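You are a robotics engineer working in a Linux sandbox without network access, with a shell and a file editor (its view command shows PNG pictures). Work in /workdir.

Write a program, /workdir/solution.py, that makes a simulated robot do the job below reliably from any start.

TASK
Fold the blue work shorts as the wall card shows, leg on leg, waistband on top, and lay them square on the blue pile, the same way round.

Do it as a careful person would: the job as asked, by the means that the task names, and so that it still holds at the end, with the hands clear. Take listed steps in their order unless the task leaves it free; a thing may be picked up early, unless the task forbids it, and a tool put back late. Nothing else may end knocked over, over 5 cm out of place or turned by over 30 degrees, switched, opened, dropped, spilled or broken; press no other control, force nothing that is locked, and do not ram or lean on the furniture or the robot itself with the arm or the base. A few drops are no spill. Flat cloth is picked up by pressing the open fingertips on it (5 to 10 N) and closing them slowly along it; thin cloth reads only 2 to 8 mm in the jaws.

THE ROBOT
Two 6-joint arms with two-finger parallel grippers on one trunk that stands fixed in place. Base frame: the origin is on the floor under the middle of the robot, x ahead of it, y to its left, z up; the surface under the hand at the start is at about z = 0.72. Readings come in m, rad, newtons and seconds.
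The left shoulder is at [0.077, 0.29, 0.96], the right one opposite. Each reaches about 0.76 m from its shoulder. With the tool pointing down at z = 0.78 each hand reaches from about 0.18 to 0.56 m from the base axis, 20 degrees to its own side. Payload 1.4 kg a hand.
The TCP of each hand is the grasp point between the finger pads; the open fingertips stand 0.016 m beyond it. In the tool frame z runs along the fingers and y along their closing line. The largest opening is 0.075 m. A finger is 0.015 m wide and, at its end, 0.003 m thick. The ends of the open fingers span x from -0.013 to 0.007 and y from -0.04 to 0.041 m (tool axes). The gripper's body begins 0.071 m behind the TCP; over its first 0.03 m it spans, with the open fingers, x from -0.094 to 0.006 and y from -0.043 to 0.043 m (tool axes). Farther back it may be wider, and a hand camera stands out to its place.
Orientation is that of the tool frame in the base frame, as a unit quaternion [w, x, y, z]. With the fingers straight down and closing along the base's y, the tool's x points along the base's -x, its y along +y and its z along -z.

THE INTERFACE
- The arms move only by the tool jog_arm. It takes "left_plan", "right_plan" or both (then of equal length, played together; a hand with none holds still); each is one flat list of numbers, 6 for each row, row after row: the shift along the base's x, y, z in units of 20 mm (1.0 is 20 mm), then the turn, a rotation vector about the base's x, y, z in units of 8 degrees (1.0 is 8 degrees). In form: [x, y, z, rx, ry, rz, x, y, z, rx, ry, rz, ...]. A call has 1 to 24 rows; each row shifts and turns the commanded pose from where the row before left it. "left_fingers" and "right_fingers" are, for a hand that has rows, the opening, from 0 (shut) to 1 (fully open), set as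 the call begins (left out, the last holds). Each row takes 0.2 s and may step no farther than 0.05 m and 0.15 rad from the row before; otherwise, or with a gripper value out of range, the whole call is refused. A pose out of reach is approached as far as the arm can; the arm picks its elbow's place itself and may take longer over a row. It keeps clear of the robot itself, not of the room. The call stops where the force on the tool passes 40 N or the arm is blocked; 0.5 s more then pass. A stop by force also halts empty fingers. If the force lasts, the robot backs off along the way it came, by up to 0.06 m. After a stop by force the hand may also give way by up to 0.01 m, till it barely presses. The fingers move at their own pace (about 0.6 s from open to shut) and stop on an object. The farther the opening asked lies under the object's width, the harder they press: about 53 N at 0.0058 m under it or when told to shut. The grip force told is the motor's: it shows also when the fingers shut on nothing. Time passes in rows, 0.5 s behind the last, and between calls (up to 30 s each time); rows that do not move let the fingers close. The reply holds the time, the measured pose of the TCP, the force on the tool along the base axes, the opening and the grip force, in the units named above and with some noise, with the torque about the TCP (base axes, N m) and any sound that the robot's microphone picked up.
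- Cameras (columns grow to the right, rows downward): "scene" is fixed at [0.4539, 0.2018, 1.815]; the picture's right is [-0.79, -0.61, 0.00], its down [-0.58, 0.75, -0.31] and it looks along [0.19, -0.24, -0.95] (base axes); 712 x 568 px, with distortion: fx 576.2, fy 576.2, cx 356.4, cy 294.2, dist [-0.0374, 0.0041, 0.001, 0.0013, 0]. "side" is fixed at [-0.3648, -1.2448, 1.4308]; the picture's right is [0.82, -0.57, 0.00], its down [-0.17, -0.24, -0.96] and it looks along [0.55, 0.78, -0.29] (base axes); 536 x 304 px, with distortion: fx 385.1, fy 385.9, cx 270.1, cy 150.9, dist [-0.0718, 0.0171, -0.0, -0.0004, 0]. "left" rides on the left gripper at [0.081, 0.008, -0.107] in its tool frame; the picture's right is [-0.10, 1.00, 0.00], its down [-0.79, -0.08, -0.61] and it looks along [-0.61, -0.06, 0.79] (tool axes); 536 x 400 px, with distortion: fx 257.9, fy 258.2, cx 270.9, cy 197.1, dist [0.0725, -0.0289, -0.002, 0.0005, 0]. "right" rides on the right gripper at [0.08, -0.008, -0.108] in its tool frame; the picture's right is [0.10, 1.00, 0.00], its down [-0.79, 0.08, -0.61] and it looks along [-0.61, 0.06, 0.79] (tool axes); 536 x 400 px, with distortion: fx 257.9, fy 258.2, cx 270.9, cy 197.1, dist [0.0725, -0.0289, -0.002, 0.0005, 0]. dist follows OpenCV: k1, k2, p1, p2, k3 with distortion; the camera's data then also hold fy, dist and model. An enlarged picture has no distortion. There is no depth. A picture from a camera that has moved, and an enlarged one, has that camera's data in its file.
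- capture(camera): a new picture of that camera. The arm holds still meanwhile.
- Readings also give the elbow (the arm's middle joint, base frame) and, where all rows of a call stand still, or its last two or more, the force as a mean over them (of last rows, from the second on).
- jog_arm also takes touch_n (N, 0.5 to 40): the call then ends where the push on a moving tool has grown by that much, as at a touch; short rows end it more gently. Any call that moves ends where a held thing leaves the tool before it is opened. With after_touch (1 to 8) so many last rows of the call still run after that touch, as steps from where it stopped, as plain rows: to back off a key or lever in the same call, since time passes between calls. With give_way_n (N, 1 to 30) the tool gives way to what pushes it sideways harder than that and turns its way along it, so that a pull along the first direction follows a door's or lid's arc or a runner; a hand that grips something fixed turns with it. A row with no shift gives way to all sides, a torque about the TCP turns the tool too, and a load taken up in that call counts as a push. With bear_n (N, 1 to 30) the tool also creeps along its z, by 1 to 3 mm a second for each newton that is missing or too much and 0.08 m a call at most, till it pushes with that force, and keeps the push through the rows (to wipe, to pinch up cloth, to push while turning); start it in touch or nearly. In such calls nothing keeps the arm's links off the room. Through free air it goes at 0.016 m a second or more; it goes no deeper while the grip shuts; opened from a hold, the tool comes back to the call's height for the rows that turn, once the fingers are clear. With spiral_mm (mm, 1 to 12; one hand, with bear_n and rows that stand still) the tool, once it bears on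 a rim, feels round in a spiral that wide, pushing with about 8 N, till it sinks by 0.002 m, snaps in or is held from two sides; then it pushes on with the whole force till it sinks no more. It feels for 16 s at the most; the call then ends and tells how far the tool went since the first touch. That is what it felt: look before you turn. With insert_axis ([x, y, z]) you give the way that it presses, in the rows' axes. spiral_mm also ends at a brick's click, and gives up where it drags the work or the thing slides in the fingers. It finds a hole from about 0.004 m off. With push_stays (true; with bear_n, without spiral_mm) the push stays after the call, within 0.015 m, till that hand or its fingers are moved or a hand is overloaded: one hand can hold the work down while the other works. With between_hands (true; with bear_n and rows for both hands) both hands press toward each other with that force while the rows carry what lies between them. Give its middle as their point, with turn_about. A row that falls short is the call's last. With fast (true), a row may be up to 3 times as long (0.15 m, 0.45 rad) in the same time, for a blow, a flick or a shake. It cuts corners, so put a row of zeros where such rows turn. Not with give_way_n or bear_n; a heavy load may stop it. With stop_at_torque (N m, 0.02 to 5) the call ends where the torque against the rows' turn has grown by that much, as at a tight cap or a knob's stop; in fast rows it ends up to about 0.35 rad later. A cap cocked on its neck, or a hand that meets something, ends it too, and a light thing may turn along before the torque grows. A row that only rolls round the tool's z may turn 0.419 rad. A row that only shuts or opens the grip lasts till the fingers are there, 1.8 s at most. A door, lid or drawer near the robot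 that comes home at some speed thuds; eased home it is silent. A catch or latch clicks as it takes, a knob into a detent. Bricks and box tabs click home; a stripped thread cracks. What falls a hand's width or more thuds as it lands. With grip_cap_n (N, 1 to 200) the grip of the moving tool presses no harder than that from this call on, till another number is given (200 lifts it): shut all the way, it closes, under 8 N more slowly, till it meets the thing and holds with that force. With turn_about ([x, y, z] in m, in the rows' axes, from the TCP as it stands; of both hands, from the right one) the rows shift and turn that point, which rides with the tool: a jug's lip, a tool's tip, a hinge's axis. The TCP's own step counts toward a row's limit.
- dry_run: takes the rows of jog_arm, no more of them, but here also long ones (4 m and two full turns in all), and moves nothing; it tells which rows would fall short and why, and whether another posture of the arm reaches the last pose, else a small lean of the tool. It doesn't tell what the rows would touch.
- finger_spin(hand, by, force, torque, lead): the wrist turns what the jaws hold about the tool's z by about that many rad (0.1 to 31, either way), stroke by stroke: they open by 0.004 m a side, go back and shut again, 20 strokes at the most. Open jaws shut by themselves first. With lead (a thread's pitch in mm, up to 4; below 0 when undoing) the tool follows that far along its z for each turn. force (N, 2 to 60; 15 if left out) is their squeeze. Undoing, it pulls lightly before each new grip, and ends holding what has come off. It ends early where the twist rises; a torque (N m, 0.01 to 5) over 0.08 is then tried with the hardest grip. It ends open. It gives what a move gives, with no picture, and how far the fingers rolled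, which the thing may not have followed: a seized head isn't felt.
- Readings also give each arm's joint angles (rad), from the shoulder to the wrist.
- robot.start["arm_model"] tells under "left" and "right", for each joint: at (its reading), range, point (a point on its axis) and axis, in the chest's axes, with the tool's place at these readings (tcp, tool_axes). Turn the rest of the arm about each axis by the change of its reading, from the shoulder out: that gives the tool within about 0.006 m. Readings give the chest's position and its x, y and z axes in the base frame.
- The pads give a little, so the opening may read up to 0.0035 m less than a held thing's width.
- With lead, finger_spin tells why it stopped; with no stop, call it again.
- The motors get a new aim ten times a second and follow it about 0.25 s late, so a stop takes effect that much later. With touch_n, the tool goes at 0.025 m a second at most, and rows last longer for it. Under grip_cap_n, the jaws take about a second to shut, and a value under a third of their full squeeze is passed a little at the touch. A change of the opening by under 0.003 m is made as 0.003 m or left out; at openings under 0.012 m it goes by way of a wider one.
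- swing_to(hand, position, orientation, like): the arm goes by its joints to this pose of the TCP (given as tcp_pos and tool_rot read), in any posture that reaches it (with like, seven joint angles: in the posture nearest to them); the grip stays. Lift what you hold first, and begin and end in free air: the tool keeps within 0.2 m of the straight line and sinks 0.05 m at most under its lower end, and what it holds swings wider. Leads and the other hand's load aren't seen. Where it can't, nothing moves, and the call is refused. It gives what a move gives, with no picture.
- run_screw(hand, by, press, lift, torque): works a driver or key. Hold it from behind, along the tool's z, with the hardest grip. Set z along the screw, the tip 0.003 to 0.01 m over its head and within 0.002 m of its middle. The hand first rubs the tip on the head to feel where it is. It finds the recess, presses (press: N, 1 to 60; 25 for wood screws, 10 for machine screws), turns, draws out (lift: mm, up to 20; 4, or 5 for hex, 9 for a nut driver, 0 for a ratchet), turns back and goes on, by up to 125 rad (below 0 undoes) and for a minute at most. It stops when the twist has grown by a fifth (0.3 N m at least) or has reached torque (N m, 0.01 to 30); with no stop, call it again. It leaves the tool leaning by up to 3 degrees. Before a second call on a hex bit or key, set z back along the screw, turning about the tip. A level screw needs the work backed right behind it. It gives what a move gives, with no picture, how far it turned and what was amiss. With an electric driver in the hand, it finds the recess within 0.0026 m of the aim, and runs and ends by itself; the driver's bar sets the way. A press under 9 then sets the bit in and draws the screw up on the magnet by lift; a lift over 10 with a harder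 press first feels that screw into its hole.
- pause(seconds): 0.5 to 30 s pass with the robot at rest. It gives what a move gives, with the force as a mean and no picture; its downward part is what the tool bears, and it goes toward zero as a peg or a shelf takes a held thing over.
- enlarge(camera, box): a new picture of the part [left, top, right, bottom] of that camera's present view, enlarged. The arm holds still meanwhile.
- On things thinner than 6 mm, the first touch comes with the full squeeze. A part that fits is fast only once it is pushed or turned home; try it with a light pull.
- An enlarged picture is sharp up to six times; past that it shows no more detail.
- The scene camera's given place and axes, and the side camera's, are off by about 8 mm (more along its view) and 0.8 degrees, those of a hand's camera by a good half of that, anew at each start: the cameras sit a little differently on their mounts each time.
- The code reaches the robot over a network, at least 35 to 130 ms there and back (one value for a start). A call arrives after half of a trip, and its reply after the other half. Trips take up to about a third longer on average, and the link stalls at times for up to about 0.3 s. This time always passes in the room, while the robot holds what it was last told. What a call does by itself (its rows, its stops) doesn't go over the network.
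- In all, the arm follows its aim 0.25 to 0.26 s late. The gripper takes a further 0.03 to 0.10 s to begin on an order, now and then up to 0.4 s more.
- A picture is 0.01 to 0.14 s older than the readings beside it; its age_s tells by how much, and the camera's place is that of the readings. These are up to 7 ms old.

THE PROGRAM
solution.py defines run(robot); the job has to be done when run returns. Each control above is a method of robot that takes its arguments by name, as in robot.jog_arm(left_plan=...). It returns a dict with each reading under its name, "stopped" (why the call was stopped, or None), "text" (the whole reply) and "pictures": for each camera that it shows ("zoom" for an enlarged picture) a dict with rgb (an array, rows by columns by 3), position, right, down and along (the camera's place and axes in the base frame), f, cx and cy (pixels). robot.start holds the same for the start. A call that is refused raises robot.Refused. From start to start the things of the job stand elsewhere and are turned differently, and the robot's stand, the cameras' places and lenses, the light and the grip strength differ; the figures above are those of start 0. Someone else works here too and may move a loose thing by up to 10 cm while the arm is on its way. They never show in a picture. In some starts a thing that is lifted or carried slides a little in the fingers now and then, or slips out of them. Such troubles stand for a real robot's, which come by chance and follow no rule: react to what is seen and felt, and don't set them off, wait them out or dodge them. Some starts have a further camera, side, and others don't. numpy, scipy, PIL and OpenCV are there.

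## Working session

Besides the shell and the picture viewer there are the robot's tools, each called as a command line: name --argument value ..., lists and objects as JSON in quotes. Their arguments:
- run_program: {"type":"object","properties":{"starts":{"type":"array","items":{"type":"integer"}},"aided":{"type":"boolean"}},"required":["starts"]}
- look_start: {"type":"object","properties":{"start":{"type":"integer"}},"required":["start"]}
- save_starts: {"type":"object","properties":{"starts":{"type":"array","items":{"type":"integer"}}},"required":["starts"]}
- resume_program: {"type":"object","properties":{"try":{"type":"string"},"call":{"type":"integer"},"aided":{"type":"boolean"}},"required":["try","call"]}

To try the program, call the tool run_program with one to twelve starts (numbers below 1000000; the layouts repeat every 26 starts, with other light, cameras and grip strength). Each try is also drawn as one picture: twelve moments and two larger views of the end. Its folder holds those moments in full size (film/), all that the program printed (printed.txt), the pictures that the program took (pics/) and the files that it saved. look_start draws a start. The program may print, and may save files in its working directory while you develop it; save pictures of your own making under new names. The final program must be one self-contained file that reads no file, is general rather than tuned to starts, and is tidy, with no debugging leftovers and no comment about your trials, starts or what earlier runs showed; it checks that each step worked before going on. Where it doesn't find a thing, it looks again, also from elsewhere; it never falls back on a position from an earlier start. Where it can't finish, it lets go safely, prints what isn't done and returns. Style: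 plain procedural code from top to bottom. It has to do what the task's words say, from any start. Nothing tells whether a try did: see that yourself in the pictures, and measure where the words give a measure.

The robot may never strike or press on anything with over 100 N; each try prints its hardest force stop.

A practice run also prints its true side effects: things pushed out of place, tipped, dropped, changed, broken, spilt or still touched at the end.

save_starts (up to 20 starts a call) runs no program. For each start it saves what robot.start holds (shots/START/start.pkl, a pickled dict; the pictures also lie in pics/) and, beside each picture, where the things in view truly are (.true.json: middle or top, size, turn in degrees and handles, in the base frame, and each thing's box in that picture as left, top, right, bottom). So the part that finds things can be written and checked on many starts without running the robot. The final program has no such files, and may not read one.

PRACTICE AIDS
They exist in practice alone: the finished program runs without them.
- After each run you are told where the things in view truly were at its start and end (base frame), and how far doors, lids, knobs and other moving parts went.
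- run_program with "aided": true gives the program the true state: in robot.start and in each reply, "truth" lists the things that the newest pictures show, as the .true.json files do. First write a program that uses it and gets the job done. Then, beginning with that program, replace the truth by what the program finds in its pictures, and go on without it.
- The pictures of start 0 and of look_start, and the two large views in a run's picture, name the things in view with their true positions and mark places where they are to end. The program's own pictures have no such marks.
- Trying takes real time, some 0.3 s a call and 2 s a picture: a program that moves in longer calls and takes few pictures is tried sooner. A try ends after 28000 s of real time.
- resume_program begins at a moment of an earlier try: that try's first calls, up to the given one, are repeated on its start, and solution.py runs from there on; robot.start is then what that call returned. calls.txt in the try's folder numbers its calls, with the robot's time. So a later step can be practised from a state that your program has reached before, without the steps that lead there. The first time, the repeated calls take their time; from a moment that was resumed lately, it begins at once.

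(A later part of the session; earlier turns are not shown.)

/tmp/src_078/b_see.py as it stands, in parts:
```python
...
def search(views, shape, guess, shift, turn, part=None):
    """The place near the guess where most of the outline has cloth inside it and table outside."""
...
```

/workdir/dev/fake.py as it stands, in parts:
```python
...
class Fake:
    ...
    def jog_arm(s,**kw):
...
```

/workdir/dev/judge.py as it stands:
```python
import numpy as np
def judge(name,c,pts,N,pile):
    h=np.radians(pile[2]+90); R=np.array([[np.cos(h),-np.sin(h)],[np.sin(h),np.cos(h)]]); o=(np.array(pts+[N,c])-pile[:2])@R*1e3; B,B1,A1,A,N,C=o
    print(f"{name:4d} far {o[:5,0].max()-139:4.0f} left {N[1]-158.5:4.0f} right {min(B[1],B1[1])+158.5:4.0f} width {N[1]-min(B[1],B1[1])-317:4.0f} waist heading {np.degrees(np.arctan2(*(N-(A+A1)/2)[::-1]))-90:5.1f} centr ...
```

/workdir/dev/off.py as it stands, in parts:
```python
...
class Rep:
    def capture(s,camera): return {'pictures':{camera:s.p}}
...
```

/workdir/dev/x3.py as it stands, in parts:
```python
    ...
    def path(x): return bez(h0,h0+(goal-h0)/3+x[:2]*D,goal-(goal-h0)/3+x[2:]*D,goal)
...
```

```bash
cd /workdir && cmp solution.py /tmp/final_4.py && cat > /tmp/j81.py <<'E'
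import sys; sys.path.insert(0,'/workdir/dev')
from judge import judge
judge(428,[0.405,0.468],[[0.439,0.29],[0.449,0.284],[0.55,0.38],[0.549,0.397]],[0.578,0.572],(0.412,0.443,-100))
judge(429,[0.312,0.498],[[0.377,0.333],[0.402,0.326],[0.462,0.432],[0.463,0.45]],[0.456,0.629],(0.329,0.48,-86))
judge(430,[0.346,0.521],[[0.397,0.345],[0.417,0.346],[0.505,0.457],[0.494,0.466]],[0.504,0.65],(0.362,0.5,-90))
judge(431,[0.377,0.438],[[0.447,0.269],[0.466,0.271],[0.525,0.378],[0.53,0.389]],[0.52,0.574],(0.392,0.414,-89))
judge(432,[0.346,0.57],[[0.394,0.379],[0.43,0.408],[0.496,0.517],[0.494,0.505]],[0.498,0.695],(0.36,0.553,-87))
judge(433,[0.432,0.486],[[0.47,0.301],[0.511,0.317],[0.589,0.43],[0.586,0.435]],[0.583,0.622],(0.441,0.458,-90.5))
judge(434,[0.355,0.495],[[0.378,0.305],[0.424,0.316],[0.498,0.418],[0.498,0.425]],[0.519,0.611],(0.366,0.474,-95))
judge(435,[0.394,0.627],[[0.467,0.459],[0.498,0.463],[0.55,0.569],[0.544,0.586]],[0.534,0.764],(0.406,0.598,-85))
judge(436,[0.418,0.588],[[0.459,0.403],[0.502,0.416],[0.565,0.517],[0.565,0.531]],[0.57,0.715],(0.434,0.56,-93))
judge(437,[0.376,0.456],[[0.428,0.28],[0.467,0.295],[0.53,0.385],[0.524,0.401]],[0.53,0.582],(0.399,0.435,-89))
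judge(438,[0.379,0.496],[[0.459,0.322],[0.493,0.342],[0.535,0.46],[0.534,0.471]],[0.502,0.653],(0.394,0.471,-81))
E
python /tmp/j81.py; sed -n '108,190p' runs/081_start439/calls.txt | awk '{printf "%s:%s:%s ", $1,$2,substr($4,1,3)}'; echo; ls runs/081_start439/pics | grep png | tail -45 | tr '\n' ' '
```

```text
 428 far    8 left   -3 right    8 width  -11 waist heading   1.2 centre [-11.  23.] B-B' [-11.   4.] A-A' [-4. 17.]
 429 far   -2 left  -19 right   -0 width  -19 waist heading  -2.0 centre [-16.  19.] B-B' [-24.   9.] A-A' [ 2. 18.]
 430 far    4 left   -8 right    3 width  -12 waist heading  -1.4 centre [-16.  21.] B-B' [-20.  -1.] A-A' [-11.   9.]
 431 far   -1 left   -1 right   13 width  -13 waist heading   1.3 centre [-15.  24.] B-B' [-19.  -2.] A-A' [ 5. 11.]
 432 far    6 left  -24 right  -17 width   -7 waist heading  -3.9 centre [-13.  18.] B-B' [-37. -27.] A-A' [ -3. -12.]
 433 far    9 left    7 right    2 width    5 waist heading   1.9 centre [-9. 28.] B-B' [-41. -16.] A-A' [-3.  5.]
 434 far    1 left   -9 right   -9 width    0 waist heading  -1.3 centre [-13.  20.] B-B' [-45. -15.] A-A' [-1.  7.]
 435 far    3 left   -4 right   15 width  -19 waist heading  -1.0 centre [-9. 30.] B-B' [-31.  -1.] A-A' [-4. 17.]
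 436 far   -6 left    3 right    3 width    0 waist heading   1.5 centre [-17.  27.] B-B' [-42. -15.] A-A' [-1. 14.]
 437 far   -5 left  -14 right    3 width  -17 waist heading  -1.9 centre [-23.  21.] B-B' [-39. -14.] A-A' [-6. 16.]
 438 far   -1 left    4 right    1 width    3 waist heading   0.8 centre [-11.  27.] B-B' [-37. -14.] A-A' [ 1. 11.]
108:139.2:jog 109:140.2:jog 110:141.2:jog 111:142.2:jog 112:143.3:jog 113:144.4:jog 114:145.4:jog 115:146.4:jog 116:147.5:jog 117:148.5:jog 118:149.5:jog 119:150.6:jog 120:151.3:jog 121:152.7:jog 122:156.4:jog 123:156.4:cap 124:156.6:cap 125:156.7:cap 126:159.3:jog 127:159.4:cap 128:159.5:cap 129:159.6:cap 130:161.6:jog 131:161.7:cap 132:167.2:jog 133:171.4:jog 134:171.5:cap 135:171.6:cap 136:171.7:cap 137:173.8:jog 138:175.8:jog 139:178.6:jog 140:179.9:jog 141:181.3:jog 142:182.9:jog 143:183.0:cap 144:183.1:cap 145:183.2:cap 146:188.6:jog 147:188.6:cap 148:188.7:cap 149:188.8:cap 150:191.2:jog 151:191.2:cap 152:191.3:cap 153:194.6:jog 154:199.0:jog 155:199.0:cap 156:199.2:cap 157:199.3:cap 158:204.4:jog 159:204.5:cap 160:204.6:cap 161:204.7:cap 162:206.9:jog 163:207.0:cap 164:207.1:cap 165:210.3:jog 166:214.7:jog 167:214.7:cap 168:214.9:cap 169:215.0:cap 170:220.1:jog 171:220.2:cap 172:220.3:cap 173:220.4:cap 174:222.6:jog 175:222.7:cap 176:222.8:cap 177:226.1:jog 178:230.5:jog 179:230.5:cap 180:230.6:cap 181:230.8:cap 182:235.9:jog 183:236.0:cap 184:236.1:cap 185:236.2:cap 186:238.5:jog 187:238.6:cap 188:238.7:cap 189:242.2:jog 190:244.3:jog 
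114_scene.png 115_left.png 116_right.png 139_scene.png 140_left.png 141_right.png 143_scene.png 144_left.png 145_right.png 147_left.png 151_scene.png 152_left.png 153_right.png 161_scene.png 162_left.png 163_right.png 165_scene.png 166_left.png 167_right.png 169_left.png 170_right.png 174_scene.png 175_left.png 176_right.png 178_scene.png 179_left.png 180_right.png 182_left.png 183_right.png 186_scene.png 187_left.png 188_right.png 190_scene.png 191_left.png 192_right.png 194_left.png 195_right.png 198_scene.png 199_left.png 200_right.png 202_scene.png 203_left.png 204_right.png 206_left.png 207_right.png 
```

View /workdir/runs/081_start439/film.png

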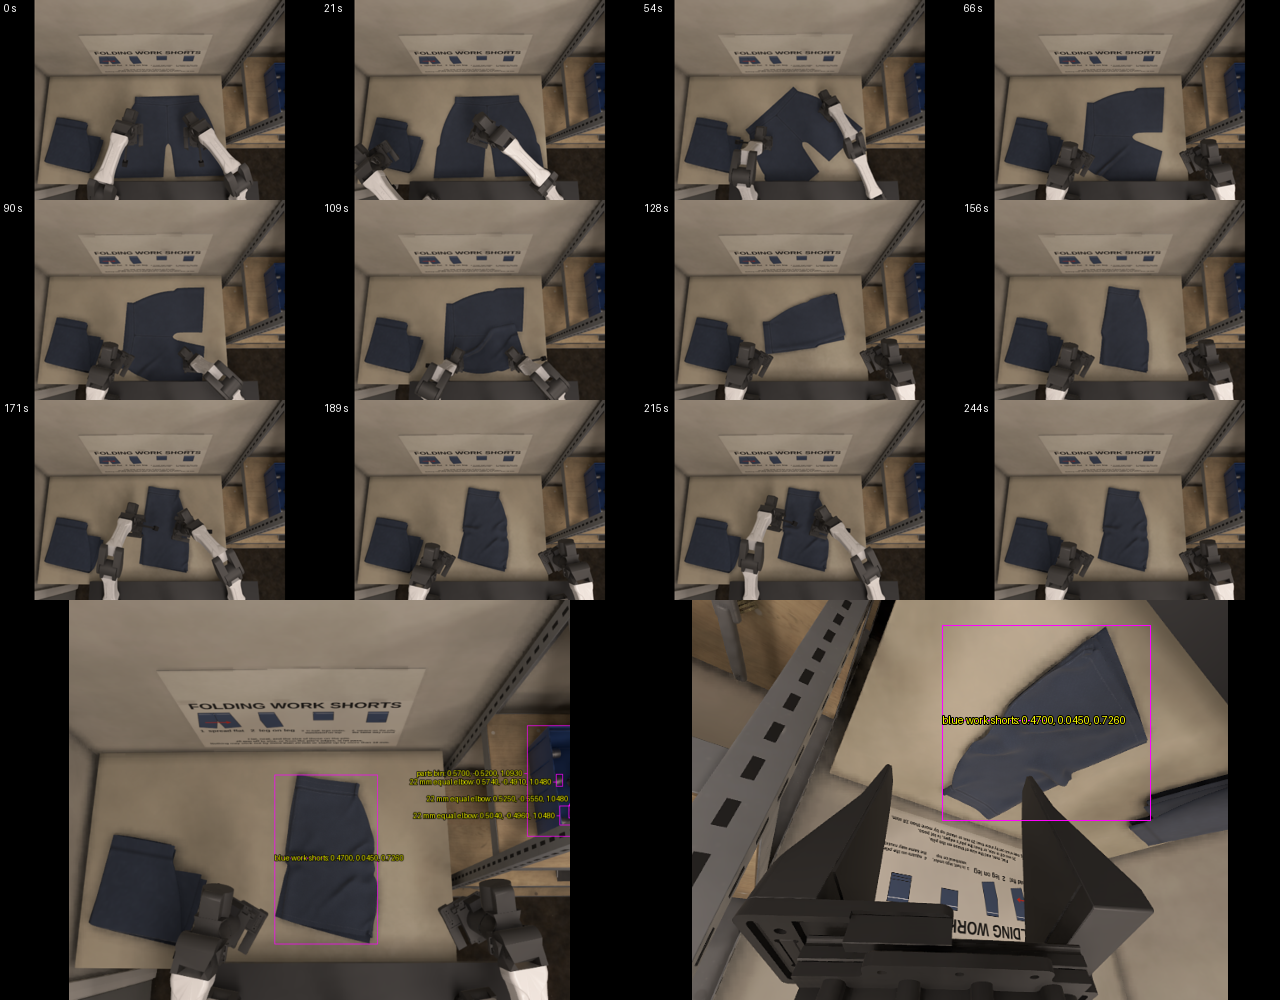

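```bash
cd /workdir && sed -n '134,146p' runs/081_start439/calls.txt; python - <<'E'
import cv2,numpy as np,glob
d='/workdir/runs/081_start439/pics/'
ims=[]
for n in ('151_scene','152_left','153_right','161_scene','162_left','163_right','174_scene','175_left','176_right'):
    im=cv2.imread(d+n+'.png'); 
    if 'scene' in n: im=im[200:540,230:686]
    im=cv2.convertScaleAbs(im,alpha=220/np.percentile(im,92)); im=cv2.resize(im,(536,400)); cv2.putText(im,n,(3,18),0,0.6,(0,0,255),2); ims.append(im)
cv2.imwrite('/workdir/out/a.png',np.vstack([np.hstack(ims[k:k+3]) for k in range(0,9,3)]))
E
```

```text
134 171.5 s capture
135 171.6 s capture
136 171.7 s capture
137 173.8 s jog_arm
138 175.8 s jog_arm
139 178.6 s jog_arm
140 179.9 s jog_arm
141 181.3 s jog_arm
142 182.9 s jog_arm
143 183.0 s capture
144 183.1 s capture
145 183.2 s capture
146 188.6 s jog_arm
```

View /workdir/out/a.png

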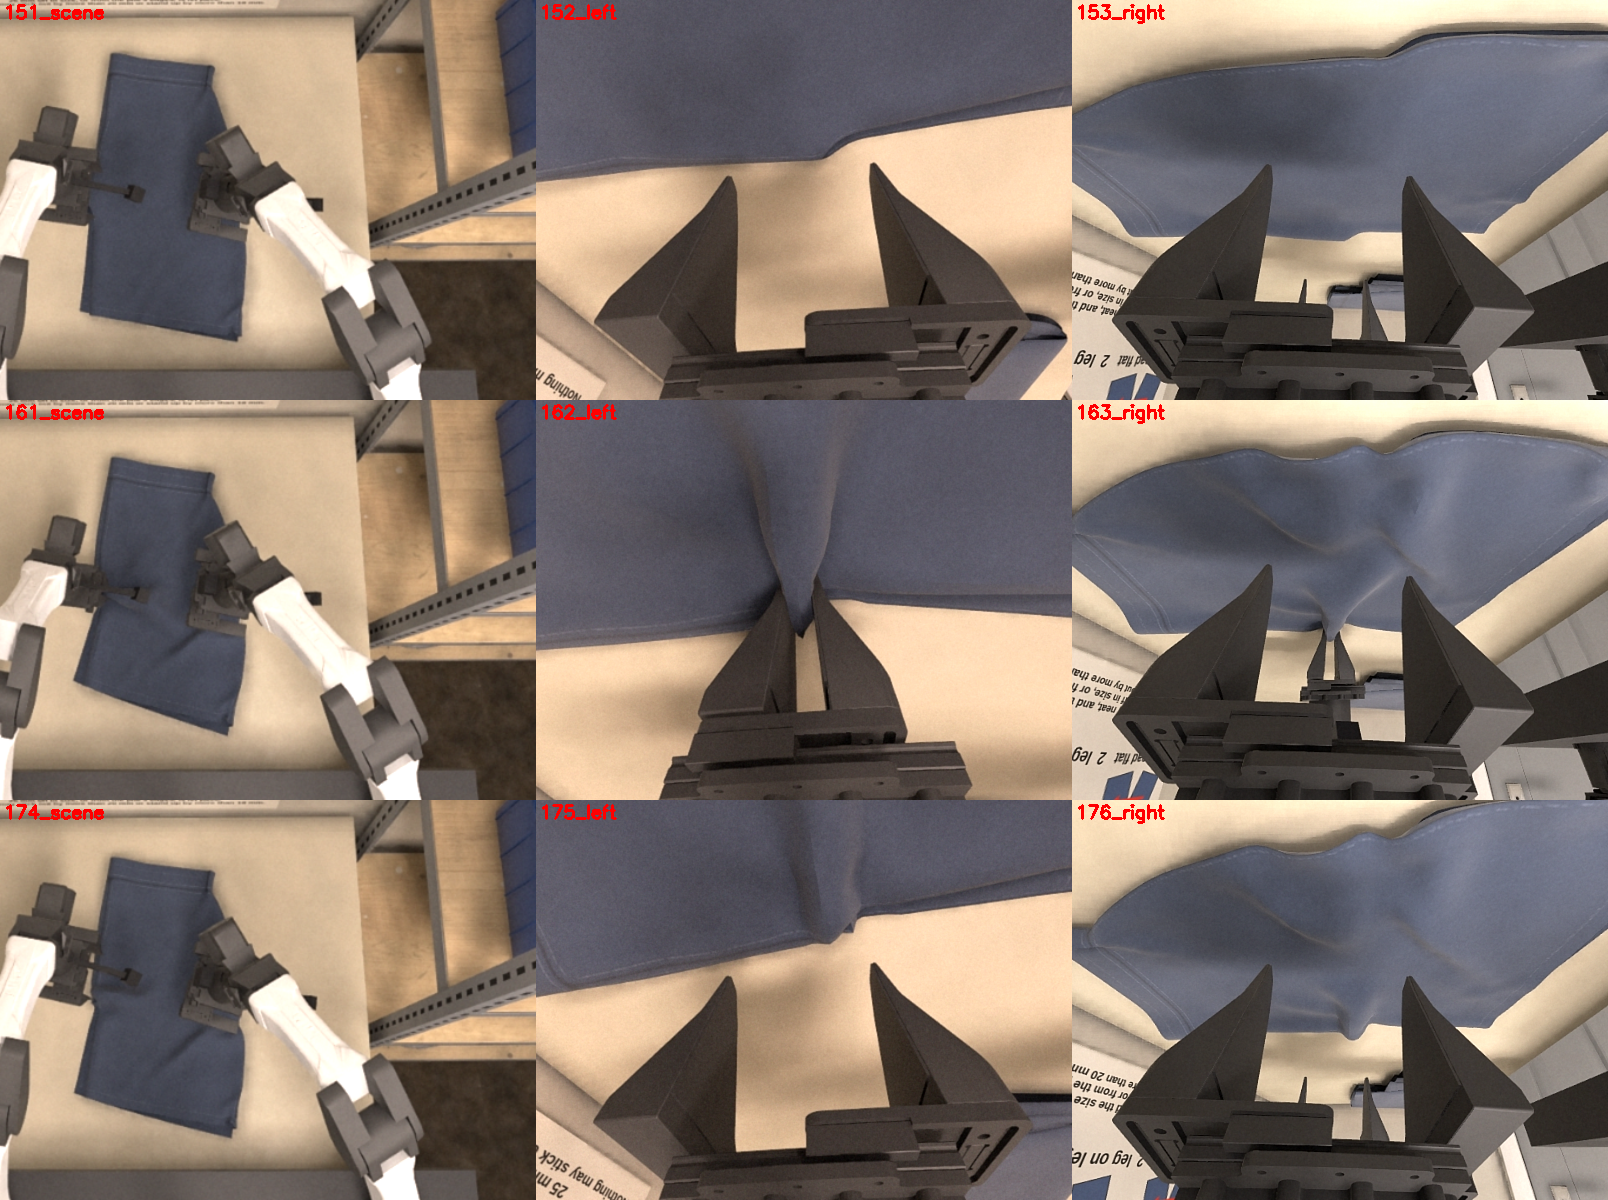

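View /workdir/runs/081_start432/film.png

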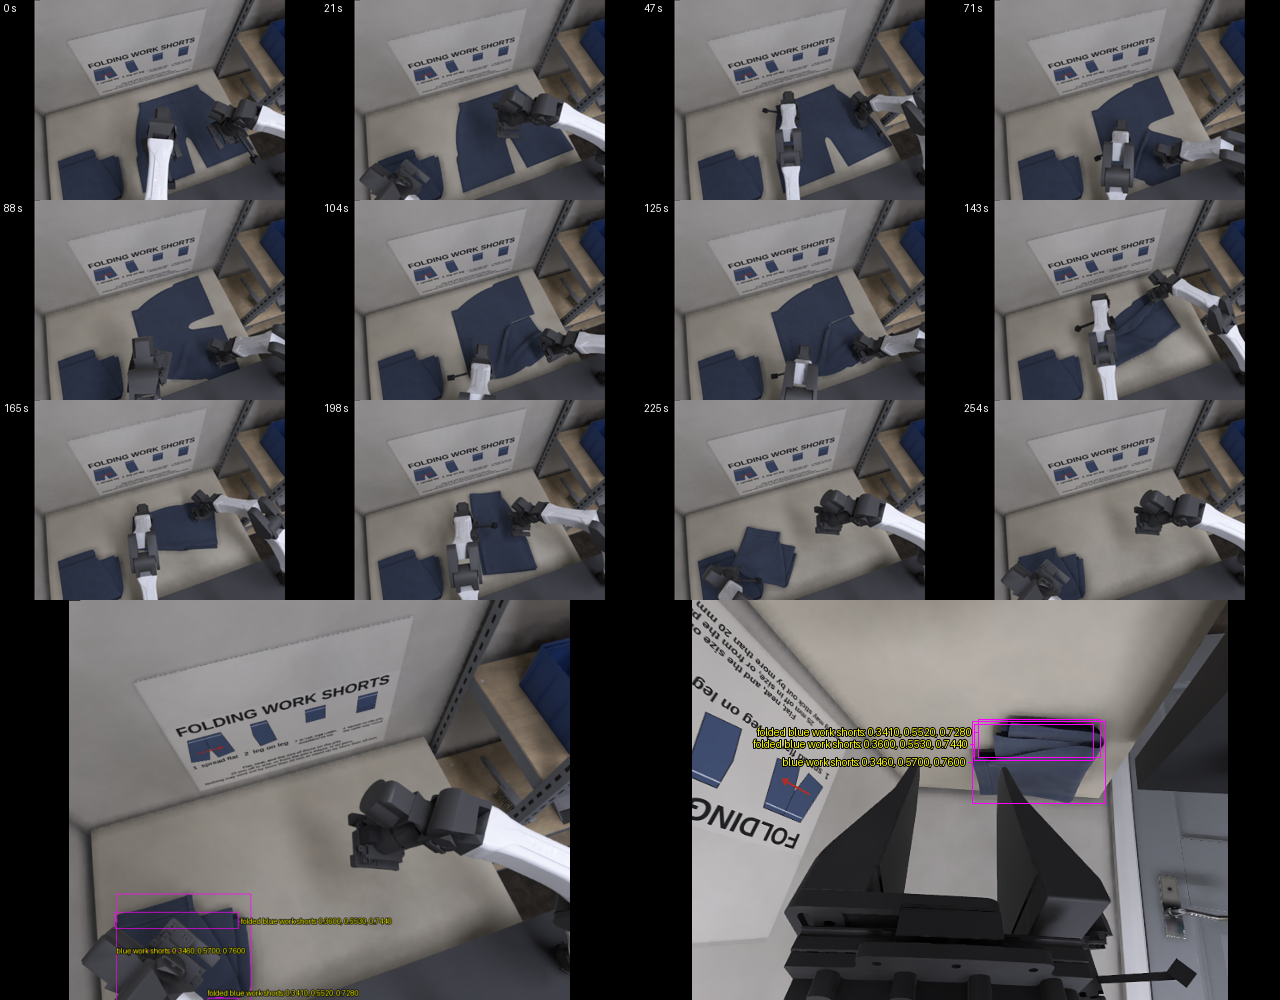

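```bash
cd /workdir && cat > solution.py <<'E'
def run(robot):
    show = lambda r: print({k: r[k] for k in ('left_width', 'right_width', 'left_tcp_pos', 'right_tcp_pos', 'right_wrist_force')})
    show(robot.start)
    for _ in range(3):
        r = robot.jog_arm(left_plan=[0.3, 0, 1.6, 0, 0, 0] * 3, right_plan=[0.3, 0, 1.6, 0, 0, 0] * 3)
        show(r)
        for thing in robot.capture(camera='scene').get('truth') or []:
            if 'own_corners' in thing:
                print(thing['own_corners'])
    robot.capture(camera='left')
    robot.capture(camera='right')
E
```

```text
(no output)
```

resume_program --try "081_start439" --call 139 --aided true

```text
start 439: the program ran to its end; ended at 182 s after 8 calls; force stops 0; side effects: work shorts is still touched; picture: runs/082_start439/film.png
truly, at the start (base frame, m): blue work shorts middle [0.418, 0.023, 0.723], its own corners (two of the hem, then the upper outer ends) [[0.174, 0.335, 0.726], [0.187, -0.299, 0.726], [0.664, -0.17, 0.726], [0.655, 0.223, 0.731]], the middle of its top edge [0.66, 0.028, 0.722], 100% lying open; folded blue work shorts middle [0.365, 0.561, 0.744], turned -99.0 degrees; 22 mm equal elbow middle [0.504, -0.496, 1.048], turned -106.0 degrees
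truly, at the end (base frame, m): blue work shorts middle [0.503, 0.055, 0.859], its own corners (two of the hem, then the upper outer ends) [[0.463, -0.056, 0.789], [0.482, -0.075, 0.752], [0.528, -0.021, 0.723], [0.562, -0.032, 0.742]], the middle of its top edge [0.584, 0.144, 0.726], 10% lying open
{'left_width': 0.0106, 'right_width': 0.0043, 'left_tcp_pos': [0.4566, 0.1404, 0.7379], 'right_tcp_pos': [0.4349, -0.0374, 0.75], 'right_wrist_force': [-2.5, -3.2, 9.8]}
{'left_width': 0.0101, 'right_width': 0.0042, 'left_tcp_pos': [0.4605, 0.1477, 0.8054], 'right_tcp_pos': [0.4401, -0.0401, 0.8181], 'right_wrist_force': [-0.6, -0.3, -1.8]}
[[0.274, -0.063, 0.743], [0.251, -0.065, 0.723], [0.665, -0.04, 0.723], [0.657, -0.054, 0.732]]
{'left_width': 0.0101, 'right_width': 0.0042, 'left_tcp_pos': [0.4786, 0.1473, 0.8977], 'right_tcp_pos': [0.4582, -0.0411, 0.9152], 'right_wrist_force': [-3.4, -1.3, -2.2]}
[[0.374, -0.073, 0.736], [0.361, -0.073, 0.722], [0.605, -0.037, 0.722], [0.597, -0.051, 0.732]]
{'left_width': 0.0101, 'right_width': 0.0042, 'left_tcp_pos': [0.491, 0.1492, 0.9723], 'right_tcp_pos': [0.5136, -0.0213, 1.0251], 'right_wrist_force': [-6.4, -3.0, -7.0]}
[[0.465, -0.045, 0.786], [0.486, -0.067, 0.748], [0.528, -0.021, 0.723], [0.56, -0.032, 0.74]]
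```

```bash
cd /workdir && cp /tmp/final_4.py solution.py && cat dev/dbg.py | sed -n 1,110p | cut -c1-260
```

```text
# ======== development harness ========
import pickle, copy, base64, traceback, sys
np.set_printoptions(precision=3, suppress=True, linewidth=200)
LOG={'pics':[], 'states':{}, 'n':0, 'truth':None}
OUT=open('log.txt','w')
def say(*a): print(*a,file=OUT); OUT.flush()
def snapshot(): return copy.deepcopy({k:v for k,v in state.items() if k not in('robot','reply','views')})
class Proxy:
    def __init__(s,r): s.r=r; s.start=r.start; s.Refused=r.Refused
    def __getattr__(s,name):
        f=getattr(s.r,name)
        def call(**kw):
            r=f(**kw); LOG['n']+=1
            if name!='capture': LOG['last']={k:v for k,v in r.items() if k not in('pictures','truth')}
            LOG['states'][LOG['n']]=(snapshot(),LOG.get('last'),LOG.get('frame'))
            if name=='capture':
                c=kw['camera']; p=dict(r['pictures'][c]); p['rgb']=cv2.imencode('.png',p['rgb'])[1]
                LOG['pics'].append(dict(n=LOG['n'],cam=c,pic=p,reply={k:v for k,v in state['reply'].items() if 'joint' in k},truth=r.get('truth')))
                for t in r.get('truth') or []:
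                    if 'own_corners' in t: LOG['truth']=t
                    if 'folded' in t['name'] and abs(t['centre'][2]-0.744)<0.003: LOG['pile']=np.r_[t['centre'][:2],t['yaw']+90]
            return r
        return call
def caller():
    f=sys._getframe(2)
    while f.f_code.co_name=='carry': f=f.f_back
    return f.f_code.co_name
_move=move
def move(way,*a,**kw):
    ok=_move(way,*a,**kw); r=state['reply']; who=caller()
    for h in way[0]:
        p,R=where(h); g,Gm=state['aim'][h] if ok else way[-1][h]
        say(f"#{LOG['n']} {who:12s} t={r['t']:.1f} {h[0]} p={p} e={((p-g)*1000).round()} r={np.degrees(Rotation.from_matrix(R@Gm.T).as_rotvec()).round()} z={R[:,2].round(2)} F={r[h+'_wrist_force']} w={r[h+'_width']}")
    extra=[l for l in r['text'].split('\n') if not l.startswith(('t:','left_','right_','chest','left joints','right joints','stops so far'))]
    if extra or not ok: say('   >>',ok,extra); print('#',LOG['n'],who,ok,extra)
    return ok
_locate=locate
def locate(views,shape,guess,*a,**kw):
    state['fit']=None; r=_locate(views,shape,guess,*a,**kw); f=state.pop('fit')
    say(f"#{LOG['n']} locate {sys._getframe(1+(sys._getframe(1).f_code.co_name=='find')).f_code.co_name} {[v['camera'][0] for v in views]} guess {guess} -> {r}", '' if f is None else 'agree %.2f differ %.2f doubt %s n %d'%f)
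    return r
def tplace(c,own):
    c=np.array(c)[:,:2]; own=np.array(own); a=c-c.mean(0); b=own-own.mean(0)
    th=np.degrees(np.arctan2((b[:,0]*a[:,1]-b[:,1]*a[:,0]).sum(),(a*b).sum())); return placed(own.mean(0),c.mean(0),th)
OWN=np.array([[0,.317],[0,-.317],[.479,-.196],[.479,.196]])
def tcorners():
    "true corners B,B',A',A in the program's frame"
    c=np.array(LOG['truth']['own_corners']); return np.c_[on_table(LOG['frame'],c[:,:2]),c[:,2]]
def tshow(tag=''):
    t=LOG['truth']
    if t and LOG.get('frame') is not None: say(f"#{LOG['n']} TRUTH {tag}",tcorners().round(3).tolist(),'top',t['top_z'],'centre',on_table(LOG['frame'],t['centre'][:2]),'open',t.get('lies_open'))
PK=np.array([(0.135,0.152),(0.131,-0.040),(0.061,-0.137)])
def tpacket():
    t=LOG['truth']; TP=LOG.get('pile'); P=state['pile']
    if not t or TP is None: return
    c=in_own(TP,np.array(t['own_corners'])[:,:2]); neck=in_own(TP,t['neck'][:2]); allp=np.vstack([c,neck,in_own(TP,np.array(t['corners'])[:,:2])]); pl=tplace(np.array([neck,c[2],c[1]]),PK)
    say(f"#{LOG['n']} LAYERS hitch {(in_own(P,where('left')[0][:2])*1e3).round()} B-B' {((c[0]-c[1])@spin(pl[2])*1e3).round()} A-A' {((c[3]-c[2])@spin(pl[2])*1e3).round()} B' {((in_own(pl,c[1]))*1e3).round()} edges {((np.r_[allp.min(0),allp.max(0)]-[-.139,-.15
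_out=sticks_out
def sticks_out(*a):
    r=_out(*a); say(f"#{LOG['n']} STICKS {r*1e3:.1f}"); return r
_adjust=adjust
def adjust(*a):
    r=_adjust(*a); say('FITS',np.round(r[1],2),np.mean(r[1]).round(2)); return r
_tow=tow_path
def tow_path(*a):
    r=_tow(*a); say('TOW',*a,'umax',r[:,0].max().round(3),'end heading',round(trail(r,a[1])[-1],1)); return r
_look=look
def look(*a,**kw):
    LOG['truth']=None; v=_look(*a,**kw); tshow(sys._getframe(1).f_code.co_name)
    if sys._getframe(1).f_code.co_name in('lay_on_pile','entry','pat_flat'): tpacket()
    return v
_survey=survey
def survey():
    _survey(); ts=[t for p in LOG['pics'] for t in p['truth'] or [] if 'own_corners' in t]
    say('survey',state['home'],state['pile'])
    for c in state['errors']: say('   ',c,np.degrees(state['errors'][c][:9]).round(1),(state['errors'][c][9:]*1e3).round(1))
    if ts:
        S=tplace(ts[-1]['own_corners'],OWN); d=state['home'][2]-S[2]; LOG['frame']=placed(S[:2],state['home'][:2],d)
        P=LOG['pile']; msg=f"shorts err {(state['home']-S)*[1e3,1e3,1]} pile err in frame {(state['pile']-np.r_[on_table(LOG['frame'],P[:2]),P[2]+d])*[1e3,1e3,1]}"
        say(msg)
_run=run
def run(robot):
    robot=Proxy(robot)
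    try:
        if 'RESUME' in globals():
            near=[x for x in pickle.loads(base64.b64decode(RESUME))]
            first=robot.start if 'left_tcp_pos' in robot.start else robot.r.pause(seconds=0.5)
            n,st,last,fr=min(near,key=lambda x:np.abs(np.array(x[2]['left_joint angles']+x[2]['right_joint angles'])-(first['left_joint angles']+first['right_joint angles'])).sum())
            state.update(st,robot=robot,reply=first); LOG.update(n=n+(first is not robot.start),frame=fr,last=last); entry()
        else: _run(robot)
    except Exception: traceback.print_exc(file=sys.stdout); say(traceback.format_exc())
    finally: pickle.dump(LOG,open('log.pkl','wb'))
```

```bash
cd /workdir && cat > dev/k33.py <<'E'
import sys,glob,re,numpy as np
np.set_printoptions(precision=1,suppress=True,linewidth=200)
def spin(a): c,s=np.cos(np.radians(a)),np.sin(np.radians(a)); return np.array([[c,-s],[s,c]])
g=lambda l,k:np.array(re.search(re.escape(k)+r' ?\[(.*?)\]',l)[1].replace(',',' ').split(),float)
def cs(l): return np.array(eval(re.search(r'(\[\[.*\]\])',l)[1]))
rows=[]
for R in sys.argv[1:]:
  for d in sorted(glob.glob(f'/workdir/runs/{R}_*')):
    try: T=open(d+'/log.txt').read().split('\n')
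    except: continue
    i0=[i for i,l in enumerate(T) if re.match(r'#\d+ fold_leg_on_leg ',l)]; i1=[i for i,l in enumerate(T) if 'STICKS' in l]
    if not i0 or not i1: continue
    P=T[:i0[0]]; pr=[l for l in P if re.match(r'#\d+ pinch .* r p=',l) and float(l.split('w=')[1])<0.02]; pl=[l for l in P if re.match(r'#\d+ pinch .* l p=',l) and float(l.split('w=')[1])<0.02]
    c0=cs([l for l in P if ' TRUTH ' in l][-1]); est=np.array(re.search(r'-> \[(.*?)\]',[l for l in P if 'locate find_again' in l][-1])[1].split(),float)
    own=(g(pr[-1],'p=')[:2]-c0[0,:2])@spin(est[2])*1e3
    c=cs([l for l in T[:i1[0]] if ' TRUTH ' in l][-1])[:,:2]; h=np.degrees(np.arctan2(*(c[2]-c[1])[::-1]))-14.2
    B=(c[0]-c[1])@spin(h)*1e3; A=(c[3]-c[2])@spin(h)*1e3; w=float(pr[-1].split('w=')[1])*1e3
    rows.append([len(pr),len(pl),*own,w,est[2],*B,*A])
    if len(pr)>1 or len(pl)>1 or B[1]<3: print(d.split('/')[-1],'tries r,l',len(pr),len(pl),'grip from corner',own,'w',w,'heading',est[2].round(),'B',B,'A',A)
r=np.array(rows); k=r[:,0]==1; print(k.sum(),r[k].mean(0),r[k].std(0)); print(np.corrcoef(r[k][:,2:].T)[[4,5]].round(2)*10)
E
python dev/k33.py 057 062 063 069 072 075 076 077
```

```text
057_start0 tries r,l 2 1 grip from corner [ 34.2 -26.8] w 2.7 heading 113.0 B [ 9.3 25. ] A [-2.2  6.3]
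057_start11 tries r,l 1 2 grip from corner [33.3  7.6] w 2.2 heading 92.0 B [7.7 3.7] A [-3.1  5.6]
057_start18 tries r,l 4 1 grip from corner [ 26.9 -34.2] w 2.4 heading 110.0 B [ 6.1 16.4] A [-0.4  5.1]
057_start9 tries r,l 3 1 grip from corner [ 30.4 -15.5] w 1.8 heading 112.0 B [ 7.1 19.4] A [-1.2  7.2]
062_start23 tries r,l 1 1 grip from corner [ 47.5 -21.2] w 2.3 heading 115.0 B [13.  -1.4] A [-1.4  3.3]
063_start31 tries r,l 2 1 grip from corner [ 25.6 -18.8] w 2.3 heading 114.0 B [ 5.3 19.5] A [-1.3  6.2]
072_start335 tries r,l 1 1 grip from corner [ 45.8 -24.6] w 2.2 heading 116.0 B [ 13.  -12.5] A [-2.9 -4.6]
075_start335 tries r,l 1 1 grip from corner [ 46.5 -27.8] w 2.5 heading 117.0 B [7.2 1. ] A [-3.1 -7.6]
076_start335 tries r,l 1 1 grip from corner [ 49.  -23.2] w 3.1 heading 110.0 B [ 15.7 -20.1] A [1.1 0.9]
077_start335 tries r,l 1 1 grip from corner [ 46.1 -27. ] w 2.5 heading 113.0 B [ 15.8 -10.2] A [-0.9 -6.9]
73 [  1.    1.   34.9 -14.6   2.3 112.1   5.2  16.5  -3.    5.7] [0.  0.1 6.1 5.3 0.3 3.1 4.  8.9 3.  8.3]
[[ 6.2 -1.5  2.8 -0.8 10.  -5.5  5.   2.5]
 [-5.6  3.5 -3.3  0.6 -5.5 10.  -2.9  2.9]]
```

```bash
cd /workdir && ls runs/081_start432/pics | grep png | sed -n '20,60p' | tr '\n' ' '; python - <<'E'
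import cv2,numpy as np,glob
d='/workdir/runs/081_start432/pics/'
fs=[f for f in sorted(glob.glob(d+'*_right.png')) if 84<int(f.split('/')[-1][:3])<145]
ims=[]
for f in fs[:8]:
    im=cv2.imread(f); im=cv2.convertScaleAbs(im,alpha=220/np.percentile(im,92)); im=cv2.resize(im,(440,328)); cv2.putText(im,f.split('/')[-1],(3,18),0,0.6,(0,0,255),2); ims.append(im)
ims+=[ims[0]*0]*(-len(ims)%4)
cv2.imwrite('/workdir/out/a.png',np.vstack([np.hstack(ims[k:k+4]) for k in range(0,len(ims),4)]))
E
```

```text
025_right.png 027_left.png 031_scene.png 032_left.png 033_right.png 055_scene.png 056_left.png 057_right.png 072_scene.png 073_left.png 074_right.png 088_scene.png 089_left.png 090_right.png 092_scene.png 093_left.png 094_right.png 096_scene.png 097_left.png 098_right.png 100_left.png 101_right.png 105_scene.png 106_left.png 107_right.png 115_scene.png 116_left.png 117_right.png 124_scene.png 125_left.png 126_right.png 128_scene.png 129_left.png 130_right.png 136_scene.png 137_left.png 138_right.png 140_scene.png 141_left.png 142_right.png 164_scene.png 
```

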